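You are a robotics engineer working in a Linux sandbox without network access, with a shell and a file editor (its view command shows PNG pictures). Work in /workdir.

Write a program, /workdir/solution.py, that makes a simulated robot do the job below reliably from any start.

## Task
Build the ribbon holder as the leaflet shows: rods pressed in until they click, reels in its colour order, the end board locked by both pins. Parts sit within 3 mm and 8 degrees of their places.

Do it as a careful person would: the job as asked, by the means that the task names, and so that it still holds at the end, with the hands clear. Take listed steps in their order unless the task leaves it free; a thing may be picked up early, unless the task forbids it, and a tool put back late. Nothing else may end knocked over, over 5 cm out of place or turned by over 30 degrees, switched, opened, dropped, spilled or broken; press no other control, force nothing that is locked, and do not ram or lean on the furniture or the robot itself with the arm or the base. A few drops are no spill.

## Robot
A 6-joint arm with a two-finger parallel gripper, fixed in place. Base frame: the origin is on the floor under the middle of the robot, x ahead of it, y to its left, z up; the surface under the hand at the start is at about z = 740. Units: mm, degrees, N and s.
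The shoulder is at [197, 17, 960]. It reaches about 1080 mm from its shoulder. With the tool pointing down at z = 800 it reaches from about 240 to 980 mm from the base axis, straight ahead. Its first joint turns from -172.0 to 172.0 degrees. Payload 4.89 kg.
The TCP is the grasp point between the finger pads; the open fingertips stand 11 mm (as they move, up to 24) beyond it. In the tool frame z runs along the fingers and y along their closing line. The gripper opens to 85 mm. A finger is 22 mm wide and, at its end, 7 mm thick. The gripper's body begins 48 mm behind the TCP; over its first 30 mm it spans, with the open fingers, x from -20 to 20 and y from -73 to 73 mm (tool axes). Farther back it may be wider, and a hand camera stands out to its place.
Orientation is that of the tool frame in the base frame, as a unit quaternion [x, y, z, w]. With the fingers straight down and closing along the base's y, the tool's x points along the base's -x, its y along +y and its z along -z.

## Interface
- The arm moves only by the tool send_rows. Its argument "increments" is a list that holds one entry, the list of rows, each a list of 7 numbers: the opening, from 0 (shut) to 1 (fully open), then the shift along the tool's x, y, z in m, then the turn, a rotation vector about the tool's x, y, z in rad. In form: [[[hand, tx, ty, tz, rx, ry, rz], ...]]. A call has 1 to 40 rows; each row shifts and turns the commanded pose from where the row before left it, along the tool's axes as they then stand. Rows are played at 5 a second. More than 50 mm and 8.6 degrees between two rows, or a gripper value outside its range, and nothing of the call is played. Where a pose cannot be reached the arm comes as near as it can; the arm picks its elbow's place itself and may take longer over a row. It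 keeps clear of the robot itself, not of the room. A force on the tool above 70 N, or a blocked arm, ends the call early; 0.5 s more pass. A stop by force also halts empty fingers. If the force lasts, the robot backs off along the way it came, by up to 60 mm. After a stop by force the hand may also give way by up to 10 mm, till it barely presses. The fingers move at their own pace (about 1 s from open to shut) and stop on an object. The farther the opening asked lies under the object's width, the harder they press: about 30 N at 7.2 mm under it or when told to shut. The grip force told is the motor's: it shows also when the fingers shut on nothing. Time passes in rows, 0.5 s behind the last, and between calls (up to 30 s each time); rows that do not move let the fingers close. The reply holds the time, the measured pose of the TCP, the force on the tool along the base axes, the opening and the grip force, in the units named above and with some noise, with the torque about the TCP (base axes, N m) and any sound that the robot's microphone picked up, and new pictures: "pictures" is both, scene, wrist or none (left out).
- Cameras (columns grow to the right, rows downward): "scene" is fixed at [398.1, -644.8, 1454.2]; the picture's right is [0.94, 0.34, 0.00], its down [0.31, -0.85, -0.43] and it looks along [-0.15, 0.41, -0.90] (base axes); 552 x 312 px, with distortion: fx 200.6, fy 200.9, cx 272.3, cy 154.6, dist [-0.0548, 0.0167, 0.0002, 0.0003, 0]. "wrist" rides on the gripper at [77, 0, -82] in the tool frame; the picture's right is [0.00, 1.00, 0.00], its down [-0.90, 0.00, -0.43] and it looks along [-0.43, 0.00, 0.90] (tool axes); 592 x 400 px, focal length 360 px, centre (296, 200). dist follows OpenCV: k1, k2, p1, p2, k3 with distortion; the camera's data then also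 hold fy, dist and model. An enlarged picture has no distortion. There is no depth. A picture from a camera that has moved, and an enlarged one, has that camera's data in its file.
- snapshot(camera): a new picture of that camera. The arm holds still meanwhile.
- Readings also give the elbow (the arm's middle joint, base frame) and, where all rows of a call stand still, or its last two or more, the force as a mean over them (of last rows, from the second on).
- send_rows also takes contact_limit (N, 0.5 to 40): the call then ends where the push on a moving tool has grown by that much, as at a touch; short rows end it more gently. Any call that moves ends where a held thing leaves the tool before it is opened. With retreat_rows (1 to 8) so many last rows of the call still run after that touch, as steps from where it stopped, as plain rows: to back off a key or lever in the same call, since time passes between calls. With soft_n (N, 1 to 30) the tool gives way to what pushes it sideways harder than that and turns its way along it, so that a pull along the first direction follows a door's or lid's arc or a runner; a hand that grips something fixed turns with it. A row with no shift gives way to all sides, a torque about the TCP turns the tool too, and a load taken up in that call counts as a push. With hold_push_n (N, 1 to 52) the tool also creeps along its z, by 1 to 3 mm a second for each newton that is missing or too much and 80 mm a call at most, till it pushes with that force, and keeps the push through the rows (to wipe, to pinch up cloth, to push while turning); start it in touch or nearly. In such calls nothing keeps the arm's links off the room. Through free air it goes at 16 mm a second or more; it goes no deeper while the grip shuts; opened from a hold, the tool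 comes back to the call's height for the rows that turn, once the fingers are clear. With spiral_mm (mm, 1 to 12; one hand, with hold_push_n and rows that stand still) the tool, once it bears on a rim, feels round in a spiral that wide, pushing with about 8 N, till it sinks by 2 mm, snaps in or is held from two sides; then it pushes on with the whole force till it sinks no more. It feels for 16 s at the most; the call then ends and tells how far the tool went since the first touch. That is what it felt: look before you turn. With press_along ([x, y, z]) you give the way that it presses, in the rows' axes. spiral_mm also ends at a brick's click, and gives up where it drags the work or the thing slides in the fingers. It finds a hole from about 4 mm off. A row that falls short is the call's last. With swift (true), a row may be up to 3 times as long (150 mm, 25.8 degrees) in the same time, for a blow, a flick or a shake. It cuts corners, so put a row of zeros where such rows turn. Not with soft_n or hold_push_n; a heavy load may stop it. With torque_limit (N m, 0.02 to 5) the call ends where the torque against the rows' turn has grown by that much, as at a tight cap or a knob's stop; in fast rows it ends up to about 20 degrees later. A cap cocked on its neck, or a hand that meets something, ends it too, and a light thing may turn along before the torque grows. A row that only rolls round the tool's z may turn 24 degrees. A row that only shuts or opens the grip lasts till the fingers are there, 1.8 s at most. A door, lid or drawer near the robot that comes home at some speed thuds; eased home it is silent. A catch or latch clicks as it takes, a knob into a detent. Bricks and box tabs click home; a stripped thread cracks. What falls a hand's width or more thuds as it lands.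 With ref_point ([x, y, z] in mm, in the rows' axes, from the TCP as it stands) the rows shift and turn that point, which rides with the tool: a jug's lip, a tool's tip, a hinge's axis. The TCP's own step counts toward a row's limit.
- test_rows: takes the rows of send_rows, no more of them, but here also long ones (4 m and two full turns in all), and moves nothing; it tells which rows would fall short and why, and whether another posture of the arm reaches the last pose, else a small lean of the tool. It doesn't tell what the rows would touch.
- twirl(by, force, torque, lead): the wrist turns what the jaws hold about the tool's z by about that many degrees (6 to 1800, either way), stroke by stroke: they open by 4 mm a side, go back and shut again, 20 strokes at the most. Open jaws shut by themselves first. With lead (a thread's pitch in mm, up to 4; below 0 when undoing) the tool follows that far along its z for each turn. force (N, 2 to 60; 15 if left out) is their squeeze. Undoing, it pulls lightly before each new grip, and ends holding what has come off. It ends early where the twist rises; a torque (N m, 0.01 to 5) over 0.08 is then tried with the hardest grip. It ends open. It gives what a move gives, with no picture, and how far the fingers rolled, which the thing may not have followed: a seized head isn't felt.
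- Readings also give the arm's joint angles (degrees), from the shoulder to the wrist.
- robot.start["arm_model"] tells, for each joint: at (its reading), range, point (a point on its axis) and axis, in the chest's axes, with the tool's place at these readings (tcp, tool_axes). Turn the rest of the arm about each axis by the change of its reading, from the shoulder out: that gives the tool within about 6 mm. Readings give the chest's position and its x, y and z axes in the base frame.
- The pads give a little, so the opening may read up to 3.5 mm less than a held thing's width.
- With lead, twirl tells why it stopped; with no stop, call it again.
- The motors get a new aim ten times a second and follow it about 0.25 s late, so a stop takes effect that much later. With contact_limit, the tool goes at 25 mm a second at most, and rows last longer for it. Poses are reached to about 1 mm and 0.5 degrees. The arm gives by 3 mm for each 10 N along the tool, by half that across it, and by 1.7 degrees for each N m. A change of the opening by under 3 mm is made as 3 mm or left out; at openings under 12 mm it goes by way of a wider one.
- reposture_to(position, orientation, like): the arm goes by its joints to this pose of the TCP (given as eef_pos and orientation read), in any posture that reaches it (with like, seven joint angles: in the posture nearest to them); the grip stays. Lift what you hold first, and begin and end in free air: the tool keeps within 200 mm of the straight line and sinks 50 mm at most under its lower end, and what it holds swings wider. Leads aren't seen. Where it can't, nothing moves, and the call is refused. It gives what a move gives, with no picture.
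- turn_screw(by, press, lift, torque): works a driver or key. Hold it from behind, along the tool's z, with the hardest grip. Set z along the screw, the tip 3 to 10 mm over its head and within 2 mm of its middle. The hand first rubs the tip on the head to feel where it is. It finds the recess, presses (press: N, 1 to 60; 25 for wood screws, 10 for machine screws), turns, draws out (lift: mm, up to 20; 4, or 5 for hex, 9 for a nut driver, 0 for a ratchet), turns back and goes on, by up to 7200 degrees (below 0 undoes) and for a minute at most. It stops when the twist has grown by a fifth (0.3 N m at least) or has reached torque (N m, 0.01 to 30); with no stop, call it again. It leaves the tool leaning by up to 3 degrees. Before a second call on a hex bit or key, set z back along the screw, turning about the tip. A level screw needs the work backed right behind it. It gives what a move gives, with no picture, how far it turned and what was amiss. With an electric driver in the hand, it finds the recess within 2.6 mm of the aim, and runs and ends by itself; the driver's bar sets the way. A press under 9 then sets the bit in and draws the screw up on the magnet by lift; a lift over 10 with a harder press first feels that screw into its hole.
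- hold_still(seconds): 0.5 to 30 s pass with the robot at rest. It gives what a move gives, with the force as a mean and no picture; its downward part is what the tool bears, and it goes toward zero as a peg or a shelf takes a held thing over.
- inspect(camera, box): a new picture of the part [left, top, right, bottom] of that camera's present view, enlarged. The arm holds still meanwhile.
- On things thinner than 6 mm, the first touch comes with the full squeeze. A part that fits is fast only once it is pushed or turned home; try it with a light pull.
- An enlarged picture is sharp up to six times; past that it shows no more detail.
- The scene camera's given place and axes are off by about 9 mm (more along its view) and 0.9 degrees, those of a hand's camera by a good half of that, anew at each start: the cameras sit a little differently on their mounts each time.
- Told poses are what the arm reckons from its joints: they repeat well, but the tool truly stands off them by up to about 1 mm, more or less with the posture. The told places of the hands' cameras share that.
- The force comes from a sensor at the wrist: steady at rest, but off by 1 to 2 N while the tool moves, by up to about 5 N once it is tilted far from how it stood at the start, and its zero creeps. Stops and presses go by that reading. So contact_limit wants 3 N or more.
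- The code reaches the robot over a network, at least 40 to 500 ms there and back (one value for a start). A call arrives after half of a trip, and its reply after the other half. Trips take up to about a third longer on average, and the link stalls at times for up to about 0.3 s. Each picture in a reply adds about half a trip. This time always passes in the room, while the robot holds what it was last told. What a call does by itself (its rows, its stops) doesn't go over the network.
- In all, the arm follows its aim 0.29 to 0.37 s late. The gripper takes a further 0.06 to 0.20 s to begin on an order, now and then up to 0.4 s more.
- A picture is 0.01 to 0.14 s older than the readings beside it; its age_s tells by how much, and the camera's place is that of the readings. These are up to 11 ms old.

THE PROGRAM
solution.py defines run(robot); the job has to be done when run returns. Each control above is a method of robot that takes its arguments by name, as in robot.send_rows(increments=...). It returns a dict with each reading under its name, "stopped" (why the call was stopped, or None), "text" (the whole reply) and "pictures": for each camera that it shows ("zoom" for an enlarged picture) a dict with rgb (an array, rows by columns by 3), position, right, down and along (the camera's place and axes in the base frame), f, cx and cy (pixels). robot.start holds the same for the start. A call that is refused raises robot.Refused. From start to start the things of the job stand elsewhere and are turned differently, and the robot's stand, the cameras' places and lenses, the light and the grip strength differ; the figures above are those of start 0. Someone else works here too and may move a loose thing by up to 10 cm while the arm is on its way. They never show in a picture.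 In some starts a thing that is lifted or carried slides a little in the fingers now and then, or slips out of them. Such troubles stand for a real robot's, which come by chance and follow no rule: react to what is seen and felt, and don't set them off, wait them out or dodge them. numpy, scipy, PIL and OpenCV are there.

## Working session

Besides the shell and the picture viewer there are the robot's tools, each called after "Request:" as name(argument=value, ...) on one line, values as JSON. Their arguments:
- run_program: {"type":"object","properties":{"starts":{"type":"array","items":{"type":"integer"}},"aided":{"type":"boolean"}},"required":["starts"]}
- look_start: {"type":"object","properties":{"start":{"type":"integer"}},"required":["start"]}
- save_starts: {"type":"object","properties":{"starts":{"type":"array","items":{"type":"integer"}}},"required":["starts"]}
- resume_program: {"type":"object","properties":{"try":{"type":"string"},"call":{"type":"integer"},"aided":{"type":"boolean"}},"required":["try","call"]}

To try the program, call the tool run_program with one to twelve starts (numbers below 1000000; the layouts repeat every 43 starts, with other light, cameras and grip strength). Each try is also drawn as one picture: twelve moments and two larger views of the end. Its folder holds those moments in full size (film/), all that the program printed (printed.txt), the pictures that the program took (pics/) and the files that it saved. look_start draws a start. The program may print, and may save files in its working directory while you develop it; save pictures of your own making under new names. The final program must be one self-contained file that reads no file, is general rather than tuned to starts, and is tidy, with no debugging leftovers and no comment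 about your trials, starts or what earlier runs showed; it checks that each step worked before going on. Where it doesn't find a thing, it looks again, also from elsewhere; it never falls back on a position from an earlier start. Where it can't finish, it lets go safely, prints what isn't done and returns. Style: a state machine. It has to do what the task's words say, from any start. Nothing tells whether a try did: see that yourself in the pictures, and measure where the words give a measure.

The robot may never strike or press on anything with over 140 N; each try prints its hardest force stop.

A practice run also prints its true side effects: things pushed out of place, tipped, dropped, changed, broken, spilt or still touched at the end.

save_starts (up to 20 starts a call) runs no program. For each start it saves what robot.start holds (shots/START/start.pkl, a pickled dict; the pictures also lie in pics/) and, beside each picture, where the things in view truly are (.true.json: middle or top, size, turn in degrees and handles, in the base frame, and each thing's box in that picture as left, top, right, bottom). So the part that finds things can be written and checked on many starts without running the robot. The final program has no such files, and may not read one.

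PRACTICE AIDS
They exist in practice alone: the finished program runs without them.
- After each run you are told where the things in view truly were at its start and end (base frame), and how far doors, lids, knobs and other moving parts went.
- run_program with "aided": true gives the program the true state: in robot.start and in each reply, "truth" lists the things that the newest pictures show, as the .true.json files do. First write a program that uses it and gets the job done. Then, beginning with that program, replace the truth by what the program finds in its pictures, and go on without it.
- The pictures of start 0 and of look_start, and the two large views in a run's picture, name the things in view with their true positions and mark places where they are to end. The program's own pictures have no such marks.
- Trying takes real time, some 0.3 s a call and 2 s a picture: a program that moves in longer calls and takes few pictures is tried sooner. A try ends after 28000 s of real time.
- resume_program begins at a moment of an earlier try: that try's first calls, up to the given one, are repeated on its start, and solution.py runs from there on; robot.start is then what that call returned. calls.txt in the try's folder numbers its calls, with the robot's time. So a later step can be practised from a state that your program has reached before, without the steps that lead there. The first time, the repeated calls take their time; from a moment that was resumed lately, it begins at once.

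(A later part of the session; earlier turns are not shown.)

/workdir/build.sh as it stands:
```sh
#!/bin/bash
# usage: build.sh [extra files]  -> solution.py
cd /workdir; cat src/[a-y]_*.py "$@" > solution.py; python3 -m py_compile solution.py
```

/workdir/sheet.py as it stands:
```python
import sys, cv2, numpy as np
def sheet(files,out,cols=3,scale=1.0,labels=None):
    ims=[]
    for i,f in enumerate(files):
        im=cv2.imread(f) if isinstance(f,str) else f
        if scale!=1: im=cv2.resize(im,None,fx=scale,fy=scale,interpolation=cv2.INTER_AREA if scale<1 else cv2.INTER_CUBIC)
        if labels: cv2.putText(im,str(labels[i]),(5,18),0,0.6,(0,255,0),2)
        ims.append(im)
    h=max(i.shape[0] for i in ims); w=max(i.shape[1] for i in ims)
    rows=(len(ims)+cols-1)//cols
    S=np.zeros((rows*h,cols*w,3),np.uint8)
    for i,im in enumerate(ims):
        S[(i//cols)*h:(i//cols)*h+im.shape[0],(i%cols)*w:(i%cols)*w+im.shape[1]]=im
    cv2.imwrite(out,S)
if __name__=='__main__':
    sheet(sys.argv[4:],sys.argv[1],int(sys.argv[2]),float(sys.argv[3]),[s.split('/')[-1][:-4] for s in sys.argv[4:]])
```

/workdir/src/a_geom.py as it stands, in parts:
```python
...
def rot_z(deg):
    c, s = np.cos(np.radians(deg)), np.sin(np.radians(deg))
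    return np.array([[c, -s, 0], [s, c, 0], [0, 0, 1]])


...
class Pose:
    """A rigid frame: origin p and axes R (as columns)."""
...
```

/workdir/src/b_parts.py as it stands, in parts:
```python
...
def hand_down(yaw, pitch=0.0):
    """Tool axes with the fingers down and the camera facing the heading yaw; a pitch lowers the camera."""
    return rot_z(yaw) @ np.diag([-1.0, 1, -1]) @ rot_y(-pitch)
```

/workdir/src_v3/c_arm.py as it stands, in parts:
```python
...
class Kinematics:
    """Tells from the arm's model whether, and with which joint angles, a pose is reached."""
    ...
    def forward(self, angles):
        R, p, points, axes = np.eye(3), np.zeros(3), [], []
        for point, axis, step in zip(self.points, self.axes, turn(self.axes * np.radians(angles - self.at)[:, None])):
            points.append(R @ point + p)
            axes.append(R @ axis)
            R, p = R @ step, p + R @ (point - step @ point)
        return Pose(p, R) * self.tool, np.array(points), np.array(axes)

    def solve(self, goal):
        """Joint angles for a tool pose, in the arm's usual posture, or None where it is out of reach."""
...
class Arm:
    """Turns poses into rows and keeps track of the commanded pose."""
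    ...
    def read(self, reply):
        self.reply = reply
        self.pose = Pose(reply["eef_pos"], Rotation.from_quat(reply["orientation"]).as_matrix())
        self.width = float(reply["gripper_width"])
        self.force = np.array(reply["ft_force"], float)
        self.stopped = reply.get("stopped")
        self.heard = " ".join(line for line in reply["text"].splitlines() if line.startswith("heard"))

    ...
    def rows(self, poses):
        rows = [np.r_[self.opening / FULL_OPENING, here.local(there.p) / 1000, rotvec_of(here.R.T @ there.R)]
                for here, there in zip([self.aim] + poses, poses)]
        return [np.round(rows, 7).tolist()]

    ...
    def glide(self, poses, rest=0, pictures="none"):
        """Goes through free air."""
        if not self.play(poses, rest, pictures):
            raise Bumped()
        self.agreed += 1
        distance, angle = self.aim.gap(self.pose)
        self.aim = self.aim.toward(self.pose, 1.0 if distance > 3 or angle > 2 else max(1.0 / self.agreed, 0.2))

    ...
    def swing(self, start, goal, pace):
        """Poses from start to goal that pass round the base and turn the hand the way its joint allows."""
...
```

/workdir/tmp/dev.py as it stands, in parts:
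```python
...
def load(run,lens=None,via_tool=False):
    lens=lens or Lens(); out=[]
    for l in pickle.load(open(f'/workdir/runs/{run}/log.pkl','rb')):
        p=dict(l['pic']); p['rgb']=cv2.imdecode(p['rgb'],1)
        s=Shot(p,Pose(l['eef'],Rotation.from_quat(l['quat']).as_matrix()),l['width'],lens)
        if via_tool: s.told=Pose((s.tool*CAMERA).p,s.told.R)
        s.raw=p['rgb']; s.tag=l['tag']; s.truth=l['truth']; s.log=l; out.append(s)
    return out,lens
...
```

Request:
run_program(starts=[30], aided=true)

```text
start 30: the program ran to its end; ended at 10 s after 92 calls; force stops 0; side effects: none; picture: runs/026_start30/film.png
truly, at the start (base frame, mm): locking pin middle [227.0, -561.0, 761.0], turned -86.0 degrees; locking pin middle [63.0, -653.0, 761.0], turned 71.0 degrees; end board middle [-2.0, -432.0, 791.0], turned 175.0 degrees; red ribbon reel middle [663.0, -522.0, 776.0], turned 68.0 degrees; yellow ribbon reel middle [587.0, -411.0, 776.0], turned 68.0 degrees; green ribbon reel middle [721.0, -537.0, 776.0], turned 68.0 degrees; blue ribbon reel middle [657.0, -429.0, 776.0], turned 68.0 degrees; purple ribbon reel middle [545.0, -491.0, 776.0], turned 68.0 degrees; orange ribbon reel middle [726.0, -447.0, 776.0], turned 68.0 degrees; pink ribbon reel middle [606.0, -507.0, 776.0], turned 68.0 degrees; holder rod middle [101.0, -387.0, 771.0], turned -7.0 degrees; holder rod middle [97.0, -439.0, 771.0], turned -7.0 degrees; reel cradle middle [645.0, -472.0, 748.0], turned 165.0 degrees
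truly, at the end (base frame, mm): locking pin middle [227.0, -561.0, 761.0], turned -86.0 degrees; locking pin middle [63.0, -653.0, 761.0], turned 71.0 degrees; end board middle [-2.0, -432.0, 791.0], turned 175.0 degrees; red ribbon reel middle [663.0, -522.0, 776.0], turned 68.0 degrees; yellow ribbon reel middle [587.0, -411.0, 776.0], turned 68.0 degrees; green ribbon reel middle [721.0, -537.0, 776.0], turned 68.0 degrees; blue ribbon reel middle [657.0, -429.0, 776.0], turned 68.0 degrees; purple ribbon reel middle [545.0, -491.0, 776.0], turned 68.0 degrees; orange ribbon reel middle [726.0, -447.0, 776.0], turned 68.0 degrees; pink ribbon reel middle [606.0, -507.0, 776.0], turned 68.0 degrees; holder rod middle [101.0, -387.0, 771.0], turned -7.0 degrees; holder rod middle [97.0, -439.0, 771.0], turned -7.0 degrees; rod rest middle [70.0, -438.0, 755.0], turned 175.0 degrees; ribbon holder leaflet middle [404.0, -749.0, 873.0], turned -180.0 degrees; pom-pom packet middle [-205.0, -395.0, 749.0], turned -102.0 degrees
ar posture reaches the last pose from here; it does with the tool turned by [1.0, 15.0, 0.0] degrees about the base axes)
(-2, -432, 815) -95 -45:ok j1=-110,33,99 | -30:X j1=-111,24,110 | -15:X j1=-113,17,122 | 0:X j1=-116,12,133 | 15:X j1=-120,11,143 | 30:X j1=-124,17,152 | 45:X j1=-130,36,158
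(-2, -432, 815) 85 -45:X j1=-130,36,158 | -30:X j1=-124,17,152 | -15:X j1=-120,11,143 | 0:X j1=-116,12,133 | 15:X(other) j1=-113,17,122 | 30:X j1=-111,24,110 | 45:ok j1=-110,33,99
(-2, -432, 863) -95 -45:ok j1=-110,29,97 | -30:X j1=-111,20,108 | -15:ok j1=-113,12,119 | 0:X j1=-116,5,130 | 15:X j1=-120,2,141 | 30:X j1=-124,4,151 | 45:noik
(-2, -432, 863) 85 -45:noik | -30:X j1=-124,4,151 | -15:X j1=-120,2,141 | 0:X j1=-116,5,130 | 15:ok j1=-113,12,119 | 30:X j1=-111,20,108 | 45:ok j1=-110,29,97
(-2, -432, 960) -95 -45:X j1=-110,22,91 | -30:ok j1=-111,13,101 | -15:ok j1=-113,4,111 | 0:X j1=-116,-4,122 | 15:X j1=-120,-11,133 | 30:X j1=-124,-15,144 | 45:X j1=-131,-13,154
(-2, -432, 960) 85 -45:X j1=-130,-13,154 | -30:X j1=-124,-15,144 | -15:X j1=-120,-11,133 | 0:X j1=-116,-4,122 | 15:ok j1=-113,4,111 | 30:ok j1=-111,13,101 | 45:X(other) j1=-110,22,91
(-2, -500, 815) -95 -45:ok j1=-108,40,86 | -30:ok j1=-109,31,98 | -15:X j1=-111,24,110 | 0:X j1=-112,19,122 | 15:X j1=-115,18,133 | 30:X j1=-118,22,142 | 45:X j1=-122,34,147
(-2, -500, 815) 85 -45:X j1=-122,34,147 | -30:X j1=-118,22,142 | -15:X j1=-115,18,133 | 0:X(other) j1=-112,19,122 | 15:X j1=-111,24,110 | 30:ok j1=-109,31,98 | 45:ok j1=-108,40,86
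(-2, -380, 815) -95 -45:X j1=-112,27,109 | -30:X j1=-114,19,119 | -15:X j1=-116,11,130 | 0:X j1=-120,6,140 | 15:X j1=-125,5,151 | 30:noik | 45:noik
(-2, -380, 815) 85 -45:noik | -30:noik | -15:X j1=-125,5,151 | 0:X j1=-120,6,140 | 15:X j1=-116,11,130 | 30:X j1=-114,19,119 | 45:X j1=-112,27,109
(30, -432, 815) -95 -45:ok j1=-107,32,100 | -30:ok j1=-108,24,111 | -15:ok j1=-110,17,122 | 0:ok j1=-112,11,133 | 15:X j1=-115,11,144 | 30:X j1=-119,18,153 | 45:X j1=-124,38,159
(30, -432, 815) 85 -45:X j1=-124,38,159 | -30:X j1=-119,18,153 | -15:X j1=-115,11,144 | 0:ok j1=-112,11,133 | 15:ok j1=-110,17,122 | 30:ok j1=-108,24,111 | 45:noik
(-60, -432, 815) -95 -45:X j1=-115,34,98 | -30:X j1=-117,25,109 | -15:X j1=-119,18,120 | 0:X j1=-123,13,131 | 15:X j1=-127,12,141 | 30:X j1=-133,17,150 | 45:X j1=-140,34,157
(-60, -432, 815) 85 -45:X j1=-140,34,157 | -30:X j1=-133,17,150 | -15:X j1=-127,12,141 | 0:X j1=-123,13,131 | 15:X j1=-119,18,120 | 30:X j1=-117,25,109 | 45:X(other) j1=-115,34,98
```

```bash
cd /workdir && grep -v "^(" runs/026_start30/printed.txt | cut -c1-420; cat > tmp/j1.py <<'E'
exec(open('/workdir/tmp/dev.py').read())
for n in range(43):
    st=pickle.load(open(f'shots/{n}/start.pkl','rb')); K=Kinematics(st)
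    ts={}
    for f in glob.glob(f'shots/{n}/pics/*.true.json'):
        for t in json.load(open(f))['things']: ts[t['name'],tuple(t['centre'])]=t
    out={}
    for t in ts.values():
        k=t['name'].split()[-1]
        if k in('board','rod','pin','reel'):
            a=None
            for yaw in (0,90,180,270):
                a=a if a is not None else K.solve(Pose(np.array(t['centre'])+(0,0,10),hand_down(yaw)))
            out.setdefault(k,[]).append((np.nan,np.nan) if a is None else (a[0],np.hypot(*(np.array(t['centre'])-K.centre)[:2])))
    print(n,round(st['chest position'][2]),{k:(np.round([np.min(np.array(v)[:,0]),np.max(np.array(v)[:,0])]).astype(int).tolist(),int(np.nan_to_num(np.array(v)[:,1].min()))) for k,v in sorted(out.items())})
E
OMP_NUM_THREADS=1 python3 tmp/j1.py
```

```text
row 6 (row 6: the arm would meet the robot's body; short by 34.0 mm and 5.0 degrees; no clear posture reaches the last pose from here; it does with the tool turned by [1.0, 13.0, 8.0] degrees about the base axes)
row 6 (row 6: the arm would meet the robot's body; short by 12.0 mm and 1.0 degrees; no clear posture reaches the last pose from here; it does with the tool turned by [1.0, 14.0, 4.0] degrees about the base axes)
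row 6 (row 6: the arm would meet the robot's body; short by 26.0 mm and 1.0 degrees; no clear posture reaches the last pose from here; it does with the tool turned by [1.0, 15.0, 0.0] degrees about the base axes)
0 960 {'board': ([-112, -112], 507), 'pin': ([-85, -85], 521), 'reel': ([-58, -46], 715), 'rod': ([-102, -101], 454)}
1 960 {'board': ([-104, -104], 352), 'pin': ([-99, -90], 574), 'reel': ([-48, -36], 683), 'rod': ([-88, -85], 359)}
2 960 {'board': ([-87, -87], 509), 'pin': ([-84, -68], 657), 'reel': ([-9223372036854775808, -9223372036854775808], 0), 'rod': ([-76, -75], 509)}
3 960 {'board': ([-103, -103], 427), 'pin': ([-85, -79], 637), 'reel': ([-48, -40], 734), 'rod': ([-89, -89], 395)}
4 960 {'board': ([-9, -9], 318), 'pin': ([7, 13], 397), 'reel': ([49, 63], 662), 'rod': ([9, 10], 301)}
5 960 {'board': ([-106, -106], 402), 'pin': ([-93, -88], 470), 'reel': ([-9223372036854775808, -9223372036854775808], 0), 'rod': ([-92, -92], 366)}
6 960 {'board': ([-59, -59], 568), 'pin': ([-41, -36], 596), 'reel': ([5, 22], 561), 'rod': ([-59, -53], 458)}
7 960 {'board': ([-22, -22], 356), 'pin': ([-6, 14], 418), 'reel': ([42, 55], 639), 'rod': ([-7, -5], 311)}
8 960 {'board': ([-63, -63], 516), 'pin': ([-54, -49], 590), 'reel': ([-11, 4], 580), 'rod': ([-52, -51], 489)}
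9 960 {'board': ([-22, -22], 318), 'pin': ([-6, 21], 398), 'reel': ([49, 63], 694), 'rod': ([-4, -3], 302)}
10 960 {'board': ([-91, -91], 543), 'pin': ([-80, -62], 581), 'reel': ([-9223372036854775808, -9223372036854775808], 0), 'rod': ([-84, -81], 468)}
11 960 {'board': ([17, 17], 330), 'pin': ([18, 37], 427), 'reel': ([-9223372036854775808, -9223372036854775808], 0), 'rod': ([26, 33], 420)}
12 960 {'board': ([-32, -32], 316), 'pin': ([-18, 14], 401), 'reel': ([49, 61], 629), 'rod': ([-14, -12], 316)}
13 960 {'board': ([-103, -103], 437), 'pin': ([-89, -81], 465), 'reel': ([-47, -33], 637), 'rod': ([-96, -92], 353)}
14 960 {'board': ([-101, -101], 592), 'pin': ([-85, -76], 742), 'reel': ([-46, -29], 554), 'rod': ([-99, -95], 489)}
15 960 {'board': ([-113, -113], 584), 'pin': ([-106, -83], 544), 'reel': ([-60, -46], 689), 'rod': ([-103, -102], 567)}
16 960 {'board': ([-104, -104], 413), 'pin': ([-108, -83], 530), 'reel': ([-56, -44], 693), 'rod': ([-92, -91], 367)}
17 960 {'board': ([-2, -2], 338), 'pin': ([4, 6], 438), 'reel': ([53, 63], 687), 'rod': ([13, 17], 380)}
18 960 {'board': ([-96, -96], 522), 'pin': ([-86, -68], 584), 'reel': ([-9223372036854775808, -9223372036854775808], 0), 'rod': ([-86, -85], 475)}
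19 960 {'board': ([-110, -110], 505), 'pin': ([-99, -84], 548), 'reel': ([-60, -46], 673), 'rod': ([-102, -99], 436)}
20 960 {'board': ([20, 20], 363), 'pin': ([15, 25], 464), 'reel': ([-9223372036854775808, -9223372036854775808], 0), 'rod': ([32, 37], 428)}
21 960 {'pin': ([-96, -82], 664), 'reel': ([-9223372036854775808, -9223372036854775808], 0), 'rod': ([-98, -96], 551)}
22 960 {'board': ([12, 12], 317), 'pin': ([22, 25], 416), 'reel': ([55, 65], 716), 'rod': ([28, 33], 353)}
23 960 {'board': ([-105, -105], 450), 'pin': ([-96, -91], 542), 'reel': ([-57, -44], 717), 'rod': ([-93, -90], 459)}
24 960 {'board': ([-15, -15], 279), 'pin': ([9, 21], 539), 'reel': ([-9223372036854775808, -9223372036854775808], 0), 'rod': ([6, 9], 299)}
25 960 {'board': ([-104, -104], 357), 'pin': ([-88, -78], 580), 'reel': ([-47, -35], 664), 'rod': ([-88, -85], 371)}
26 960 {'board': ([-7, -7], 375), 'pin': ([7, 12], 446), 'reel': ([-9223372036854775808, -9223372036854775808], 0), 'rod': ([9, 9], 344)}
27 960 {'board': ([-104, -104], 432), 'pin': ([-93, -80], 594), 'reel': ([-52, -38], 692), 'rod': ([-91, -90], 412)}
28 960 {'board': ([0, 0], 399), 'pin': ([10, 32], 489), 'reel': ([-9223372036854775808, -9223372036854775808], 0), 'rod': ([14, 17], 407)}
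29 960 {'board': ([-12, -12], 274), 'pin': ([7, 21], 524), 'reel': ([45, 58], 674), 'rod': ([-9223372036854775808, -9223372036854775808], 0)}
30 960 {'board': ([-116, -116], 436), 'pin': ([-102, -87], 585), 'reel': ([-57, -43], 668), 'rod': ([-104, -103], 389)}
31 960 {'board': ([-106, -106], 420), 'pin': ([-90, -77], 515), 'reel': ([-9223372036854775808, -9223372036854775808], 0), 'rod': ([-95, -93], 363)}
32 960 {'board': ([-108, -108], 558), 'pin': ([-98, -81], 615), 'reel': ([-50, -37], 673), 'rod': ([-99, -98], 505)}
33 960 {'board': ([-110, -110], 477), 'pin': ([-97, -93], 542), 'reel': ([-54, -40], 672), 'rod': ([-99, -98], 426)}
34 960 {'board': ([-100, -100], 460), 'pin': ([-91, -71], 493), 'reel': ([-9223372036854775808, -9223372036854775808], 0), 'rod': ([-88, -86], 461)}
35 960 {'board': ([-91, -91], 568), 'pin': ([-83, -70], 619), 'reel': ([-9223372036854775808, -9223372036854775808], 0), 'rod': ([-81, -80], 549)}
36 960 {'board': ([-106, -106], 502), 'pin': ([-96, -91], 564), 'reel': ([-50, -36], 628), 'rod': ([-96, -95], 455)}
37 960 {'board': ([10, 10], 326), 'pin': ([19, 24], 426), 'reel': ([-9223372036854775808, -9223372036854775808], 0), 'rod': ([25, 30], 369)}
38 960 {'board': ([7, 7], 319), 'pin': ([15, 26], 566), 'reel': ([-9223372036854775808, -9223372036854775808], 0), 'rod': ([23, 28], 358)}
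39 960 {'board': ([-111, -111], 545), 'pin': ([-100, -84], 576), 'reel': ([-61, -46], 664), 'rod': ([-105, -102], 463)}
40 960 {'board': ([-104, -104], 366), 'pin': ([-91, -75], 443), 'reel': ([-9223372036854775808, -9223372036854775808], 0), 'rod': ([-88, -88], 345)}
41 960 {'board': ([-102, -102], 424), 'pin': ([-90, -76], 562), 'reel': ([-9223372036854775808, -9223372036854775808], 0), 'rod': ([-88, -88], 398)}
42 960 {'board': ([24, 24], 370), 'pin': ([22, 29], 472), 'reel': ([-9223372036854775808, -9223372036854775808], 0), 'rod': ([35, 40], 430)}/workdir/tmp/j1.py:15: RuntimeWarning: invalid value encountered in cast
  print(n,round(st['chest position'][2]),{k:(np.round([np.min(np.array(v)[:,0]),np.max(np.array(v)[:,0])]).astype(int).tolist(),int(np.nan_to_num(np.array(v)[:,1].min()))) for k,v in sorted(out.items())})
```

```bash
cd /workdir && cat > tmp/probe.py <<'E'

def run(robot):
    import re
    np.set_printoptions(suppress=True, linewidth=200, precision=0)
    arm = Arm(robot); K = arm.kinematics
    mid = Pose((300, -420, 1000), hand_down(-90))
    arm.glide(arm.swing(arm.aim, mid, 40), 1)
    for r, z in ((380, 815), (440, 815), (520, 815), (620, 815), (440, 960), (620, 960)):
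        out = []
        for yaw, pitch in ((-70, 0), (-70, -30), (-70, -45), (110, 45), (20, 20), (-160, 20)):
            goal = Pose(K.centre + rot_z(-70) @ (r, 0, z), hand_down(yaw, pitch)); a = K.solve(goal)
            if a is None:
                out.append('noik'); continue
            poses = arm.swing(arm.aim, goal, 100)[-12:]
            n = len(poses)
            angles = [a + (j - a[0], 0, 0, 0, 0, 0) for j in np.r_[np.linspace(a[0], -100, 3)[1:], np.arange(-102, -140, -1.5)]]
            poses += [K.forward(x)[0] for x in angles]
            s = robot.test_rows(increments=arm.rows(poses)).get('would fall short')
            k = int(re.findall(r'\d+', s)[0]) - 1 - n if s else None
            out.append(f"({yaw},{pitch}) j2={a[1]:.0f},{a[2]:.0f}: " + ('all ok' if k is None else f'early' if k < 0 else f'{angles[k][0]:.1f}') + ('' if not s or 'body' in s else ' ' + s.split('(')[1][:50]))
        print(r, z, ' | '.join(out))
    goal = Pose(K.centre + rot_z(-40) @ (520, 0, 1100), hand_down(150, 45))
    arm.glide(arm.swing(arm.aim, goal, 40), 1, 'both')
E
./build.sh tmp/probe.py
```

```text
(no output)
```

Request:
run_program(starts=[30,15], aided=true)

```text
start 30: the program ran to its end; ended at 11 s after 35 calls; force stops 0; side effects: none; picture: runs/027_start30/film.png
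truly, at the start (base frame, mm): locking pin middle [227.0, -561.0, 761.0], turned -86.0 degrees; locking pin middle [63.0, -653.0, 761.0], turned 71.0 degrees; end board middle [-2.0, -432.0, 791.0], turned 175.0 degrees; red ribbon reel middle [663.0, -522.0, 776.0], turned 68.0 degrees; yellow ribbon reel middle [587.0, -411.0, 776.0], turned 68.0 degrees; green ribbon reel middle [721.0, -537.0, 776.0], turned 68.0 degrees; blue ribbon reel middle [657.0, -429.0, 776.0], turned 68.0 degrees; purple ribbon reel middle [545.0, -491.0, 776.0], turned 68.0 degrees; orange ribbon reel middle [726.0, -447.0, 776.0], turned 68.0 degrees; pink ribbon reel middle [606.0, -507.0, 776.0], turned 68.0 degrees; holder rod middle [101.0, -387.0, 771.0], turned -7.0 degrees; holder rod middle [97.0, -439.0, 771.0], turned -7.0 degrees; reel cradle middle [645.0, -472.0, 748.0], turned 165.0 degrees
truly, at the end (base frame, mm): locking pin middle [227.0, -561.0, 761.0], turned -86.0 degrees; locking pin middle [63.0, -653.0, 761.0], turned 71.0 degrees; end board middle [-2.0, -432.0, 791.0], turned 175.0 degrees; red ribbon reel middle [663.0, -522.0, 776.0], turned 68.0 degrees; yellow ribbon reel middle [587.0, -411.0, 776.0], turned 68.0 degrees; green ribbon reel middle [721.0, -537.0, 776.0], turned 68.0 degrees; blue ribbon reel middle [657.0, -429.0, 776.0], turned 68.0 degrees; purple ribbon reel middle [545.0, -491.0, 776.0], turned 68.0 degrees; orange ribbon reel middle [726.0, -447.0, 776.0], turned 68.0 degrees; pink ribbon reel middle [606.0, -507.0, 776.0], turned 68.0 degrees; holder rod middle [101.0, -387.0, 771.0], turned -7.0 degrees; holder rod middle [97.0, -439.0, 771.0], turned -7.0 degrees; reel cradle middle [645.0, -472.0, 748.0], turned 165.0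 degrees
380 815 (-70,0) j2=5,141: -108.0 | (-70,-30) j2=18,120: -111.0 | (-70,-45) j2=27,109: -111.0 | (110,45) j2=27,109: -111.0 | (20,20) j2=6,139: -108.0 | (-160,20) j2=10,141: -108.0
440 815 (-70,0) j2=12,132: -115.5 | (-70,-30) j2=25,110: -111.0 | (-70,-45) j2=33,99: -114.0 | (110,45) j2=33,99: -114.0 | (20,20) j2=13,131: -115.5 | (-160,20) j2=16,132: -115.5
520 815 (-70,0) j2=21,119: -109.5 | (-70,-30) j2=33,95: -114.0 | (-70,-45) j2=42,83: -118.5 | noik | (20,20) j2=22,118: -109.5 | (-160,20) j2=24,119: -109.5
620 815 (-70,0) j2=31,102: -112.5 | (-70,-30) j2=45,74: -121.5 | (-70,-45) j2=55,58: all ok | noik | (20,20) j2=32,101: -112.5 | (-160,20) j2=33,102: -114.0
440 960 (-70,0) j2=-4,121: -112.5 | (-70,-30) j2=13,100: -114.0 | (-70,-45) j2=23,90: -109.5 | (110,45) j2=23,90: -109.5 | (20,20) j2=-3,120: -114.0 | (-160,20) j2=-1,122: -114.0
620 960 (-70,0) j2=20,94: -109.5 | (-70,-30) j2=37,64: -115.5 | (-70,-45) j2=49,47: -126.0 | noik | (20,20) j2=21,93: -109.5 | (-160,20) j2=22,94: -109.5

start 15: the program ran to its end; ended at 13 s after 35 calls; force stops 0; side effects: none; picture: runs/027_start15/film.png
truly, at the start (base frame, mm): locking pin middle [257.0, -508.0, 761.0], turned -46.0 degrees; locking pin middle [14.0, -664.0, 766.0], turned 156.0 degrees; end board middle [-39.0, -576.0, 791.0], turned 156.0 degrees; red ribbon reel middle [667.0, -555.0, 776.0], turned 90.0 degrees; yellow ribbon reel middle [554.0, -481.0, 776.0], turned 90.0 degrees; green ribbon reel middle [727.0, -547.0, 776.0], turned 90.0 degrees; blue ribbon reel middle [626.0, -472.0, 776.0], turned 90.0 degrees; purple ribbon reel middle [546.0, -571.0, 776.0], turned 90.0 degrees; orange ribbon reel middle [697.0, -462.0, 776.0], turned 90.0 degrees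; pink ribbon reel middle [609.0, -563.0, 776.0], turned 90.0 degrees; holder rod middle [73.0, -567.0, 771.0], turned -25.0 degrees; holder rod middle [52.0, -615.0, 771.0], turned -25.0 degrees; rod rest middle [27.0, -606.0, 755.0], turned 156.0 degrees
truly, at the end (base frame, mm): locking pin middle [257.0, -508.0, 761.0], turned -46.0 degrees; locking pin middle [14.0, -664.0, 766.0], turned 156.0 degrees; end board middle [-39.0, -576.0, 791.0], turned 156.0 degrees; red ribbon reel middle [667.0, -555.0, 776.0], turned 90.0 degrees; yellow ribbon reel middle [554.0, -481.0, 776.0], turned 90.0 degrees; green ribbon reel middle [727.0, -547.0, 776.0], turned 90.0 degrees; blue ribbon reel middle [626.0, -472.0, 776.0], turned 90.0 degrees; purple ribbon reel middle [546.0, -571.0, 776.0], turned 90.0 degrees; orange ribbon reel middle [697.0, -462.0, 776.0], turned 90.0 degrees; pink ribbon reel middle [609.0, -563.0, 776.0], turned 90.0 degrees; holder rod middle [73.0, -567.0, 771.0], turned -25.0 degrees; holder rod middle [52.0, -615.0, 771.0], turned -25.0 degrees; reel cradle middle [632.0, -515.0, 748.0], turned -172.0 degrees
380 815 (-70,0) j2=5,141: -108.0 | (-70,-30) j2=18,120: -111.0 | (-70,-45) j2=27,109: -111.0 | (110,45) j2=27,109: -111.0 | (20,20) j2=6,139: -108.0 | (-160,20) j2=10,141: -108.0
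440 815 (-70,0) j2=12,132: -115.5 | (-70,-30) j2=25,110: -109.5 | (-70,-45) j2=33,99: -114.0 | (110,45) j2=33,99: -114.0 | (20,20) j2=13,131: -115.5 | (-160,20) j2=16,132: -115.5
520 815 (-70,0) j2=21,119: -109.5 | (-70,-30) j2=33,95: -114.0 | (-70,-45) j2=42,83: -118.5 | noik | (20,20) j2=22,118: -109.5 | (-160,20) j2=24,119: -109.5
620 815 (-70,0) j2=31,102: -112.5 | (-70,-30) j2=45,74: -121.5 | (-70,-45) j2=55,58: all ok | noik | (20,20) j2=32,101: -112.5 | (-160,20) j2=33,102: -114.0
440 960 (-70,0) j2=-4,121: -111.0 | (-70,-30) j2=13,100: -114.0 | (-70,-45) j2=23,90: -109.5 | (110,45) j2=23,90: -109.5 | (20,20) j2=-3,120: -114.0 | (-160,20) j2=-1,122: -114.0
620 960 (-70,0) j2=20,94: -109.5 | (-70,-30) j2=37,64: -115.5 | (-70,-45) j2=49,47: -126.0 | noik | (20,20) j2=21,93: -109.5 | (-160,20) j2=22,94: -109.5
```

```bash
cd /workdir && cat runs/027_start30/printed.txt runs/027_start15/printed.txt; ls runs/027_start30/pics
```

```text
380 815 (-70,0) j2=5,141: -108.0 | (-70,-30) j2=18,120: -111.0 | (-70,-45) j2=27,109: -111.0 | (110,45) j2=27,109: -111.0 | (20,20) j2=6,139: -108.0 | (-160,20) j2=10,141: -108.0
440 815 (-70,0) j2=12,132: -115.5 | (-70,-30) j2=25,110: -111.0 | (-70,-45) j2=33,99: -114.0 | (110,45) j2=33,99: -114.0 | (20,20) j2=13,131: -115.5 | (-160,20) j2=16,132: -115.5
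520 815 (-70,0) j2=21,119: -109.5 | (-70,-30) j2=33,95: -114.0 | (-70,-45) j2=42,83: -118.5 | noik | (20,20) j2=22,118: -109.5 | (-160,20) j2=24,119: -109.5
620 815 (-70,0) j2=31,102: -112.5 | (-70,-30) j2=45,74: -121.5 | (-70,-45) j2=55,58: all ok | noik | (20,20) j2=32,101: -112.5 | (-160,20) j2=33,102: -114.0
440 960 (-70,0) j2=-4,121: -112.5 | (-70,-30) j2=13,100: -114.0 | (-70,-45) j2=23,90: -109.5 | (110,45) j2=23,90: -109.5 | (20,20) j2=-3,120: -114.0 | (-160,20) j2=-1,122: -114.0
620 960 (-70,0) j2=20,94: -109.5 | (-70,-30) j2=37,64: -115.5 | (-70,-45) j2=49,47: -126.0 | noik | (20,20) j2=21,93: -109.5 | (-160,20) j2=22,94: -109.5
380 815 (-70,0) j2=5,141: -108.0 | (-70,-30) j2=18,120: -111.0 | (-70,-45) j2=27,109: -111.0 | (110,45) j2=27,109: -111.0 | (20,20) j2=6,139: -108.0 | (-160,20) j2=10,141: -108.0
440 815 (-70,0) j2=12,132: -115.5 | (-70,-30) j2=25,110: -109.5 | (-70,-45) j2=33,99: -114.0 | (110,45) j2=33,99: -114.0 | (20,20) j2=13,131: -115.5 | (-160,20) j2=16,132: -115.5
520 815 (-70,0) j2=21,119: -109.5 | (-70,-30) j2=33,95: -114.0 | (-70,-45) j2=42,83: -118.5 | noik | (20,20) j2=22,118: -109.5 | (-160,20) j2=24,119: -109.5
620 815 (-70,0) j2=31,102: -112.5 | (-70,-30) j2=45,74: -121.5 | (-70,-45) j2=55,58: all ok | noik | (20,20) j2=32,101: -112.5 | (-160,20) j2=33,102: -114.0
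440 960 (-70,0) j2=-4,121: -111.0 | (-70,-30) j2=13,100: -114.0 | (-70,-45) j2=23,90: -109.5 | (110,45) j2=23,90: -109.5 | (20,20) j2=-3,120: -114.0 | (-160,20) j2=-1,122: -114.0
620 960 (-70,0) j2=20,94: -109.5 | (-70,-30) j2=37,64: -115.5 | (-70,-45) j2=49,47: -126.0 | noik | (20,20) j2=21,93: -109.5 | (-160,20) j2=22,94: -109.5
000_scene.json
000_scene.png
000_wrist.json
000_wrist.png
036_scene.json
036_scene.png
036_wrist.json
036_wrist.png
```

```bash
cd /workdir && grep -c test_rows runs/021_start15/solution.py runs/022_start19/solution.py; grep -n "SPARE\|self.low" runs/021_start15/solution.py; grep -A14 "locate end board" runs/021_start15/trace.txt | cut -c1-200; grep -A14 "locate end board" runs/021_start0/trace.txt | cut -c1-200;  grep -A14 "locate end board" runs/022_start19/trace.txt | cut -c1-200
```

```text
runs/021_start15/solution.py:2
runs/022_start19/solution.py:3
135:        self.low, self.high = corners.min(0) - 1, corners.max(0) + 1
347:    SPARE = np.array([[4, 4, 14, 6, 8, 4], [4, 4, 5, 6, 8, 4]])
357:        self.low, self.high = low + self.SPARE[0], high - self.SPARE[1]
378:                return angles if np.all((angles >= self.low) & (angles <= self.high)) else None
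[356s c212] locate end board
     confirm True board [488.   -0.3  50.5] moved [0.2 0.5] axis [ 52.4 -23.3  -0.2] true-est [-0.1 -0.6 -0. ] tilt 0
[360s c220] approach end board
     confirm True board [488.   -0.6  50.5] moved [0.3 0.3] axis [ 52.4 -23.2   0. ] true-est [-0.1 -0.3  0. ] tilt 0
[367s c249] take end board
     rows 10 lim 5 tcp [492.7  10.2  88.9] off None F [0.  0.3 0.3] w 30.4  []
[374s c253] carry end board
     measure 0.88 shift [-0.   0.3  1.5] turn [ 0.1 -0.9  0. ] holder [-0.4 -1.1  0. ] w 12.0 true-est [-0.6  1.3  1.2] tilt 1
[383s c258] fit_board end board
     rows 15 lim 4 tcp [136.9  12.5  89.2] off [25.8  0.6 -0.4] F [-0.2  0.4 -0.7] w 12.0 stopped in row 11: the force on the tool changed by as much as was ask []
     rows 10 lim 10 tcp [111.4  12.1  89.6] off [0.3 0.2 0.3] F [0.1 0.  0.1] w 12.0  []
[395s c265] let_go end board
[399s c268] check end board
     proud 0.1 true-est [-0.1  0.2  0.2] tilt 0
[403s c270] next_step end board
[306s c189] locate end board
     confirm True board [451.8 -70.4  52. ] moved [0.9 0.3] axis [57.3 -2.1  0.4] true-est [-0.8  1.   1. ] tilt 0
[309s c197] approach end board
     confirm True board [451.7 -70.6  52.1] moved [0.2 0.1] axis [57.3 -2.1  0.3] true-est [-0.7  1.2  0.9] tilt 0
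[314s c211] take end board
     rows 10 lim 5 tcp [451.7 -75.1  93. ] off None F [-0.8  0.3 -0.9] w 29.9  []
[320s c215] carry end board
     measure 0.71 shift [-0.2 -0.  -0.3] turn [-0.5 -0.2  0.2] holder [-0.2 -0.1  0.5] w 11.9 true-est [0.2 0.6 0.7] tilt 1
[327s c218] fit_board end board
     rows 15 lim 4 tcp [136.5  -4.5  90.9] off [25.9 -0.  -0.3] F [-0.3  0.5 -0.6] w 11.9 stopped in row 11: the force on the tool changed by as much as was ask []
     rows 10 lim 10 tcp [110.8  -4.   91. ] off [ 0.3  0.1 -0. ] F [-0.3 -0.4 -2.8] w 11.9  []
[338s c225] let_go end board
[342s c228] check end board
     proud 0.5 true-est [-0.3  0.9  0.5] tilt 0
[346s c230] next_step end board
[347s c196] locate end board
     confirm True board [429.5 -69.8  50.5] moved [0.5 0.5] axis [-56.4  -9.9   0.2] true-est [ 0.3  0.5 -0. ] tilt 0
[350s c198] approach end board
     confirm True board [429.7 -69.6  50.6] moved [0.3 0.1] axis [-56.4  -9.9   0.1] true-est [ 0.   0.3 -0.1] tilt 0
[358s c200] take end board
     rows 10 lim 5 tcp [430.  -69.1  91.8] off None F [0.8 0.3 0.2] w 29.9  []
[365s c204] carry end board
     measure 0.69 shift [-0.3  0.1  0.8] turn [ 0.4 -0.1  0. ] holder [-0.8  0.4 -0.5] w 11.9 true-est [ 0.2 -0.3  1. ] tilt 1
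[377s c209] fit_board end board
     rows 15 lim 4 tcp [137.3   0.5  91.5] off [26.7  0.5 -0. ] F [-0.3  0.6  0.8] w 11.9 stopped in row 10: the force on the tool changed by as much as was ask []
     rows 8 lim 10 tcp [110.4   0.1  92.4] off [-0.2  0.1  0.6] F [ 1.3 -0.4 -1.6] w 11.9  []
[389s c215] let_go end board
[393s c218] check end board
     proud -0.6 true-est [-0.6  1.4  0.3] tilt 0
[397s c220] next_step end board
```

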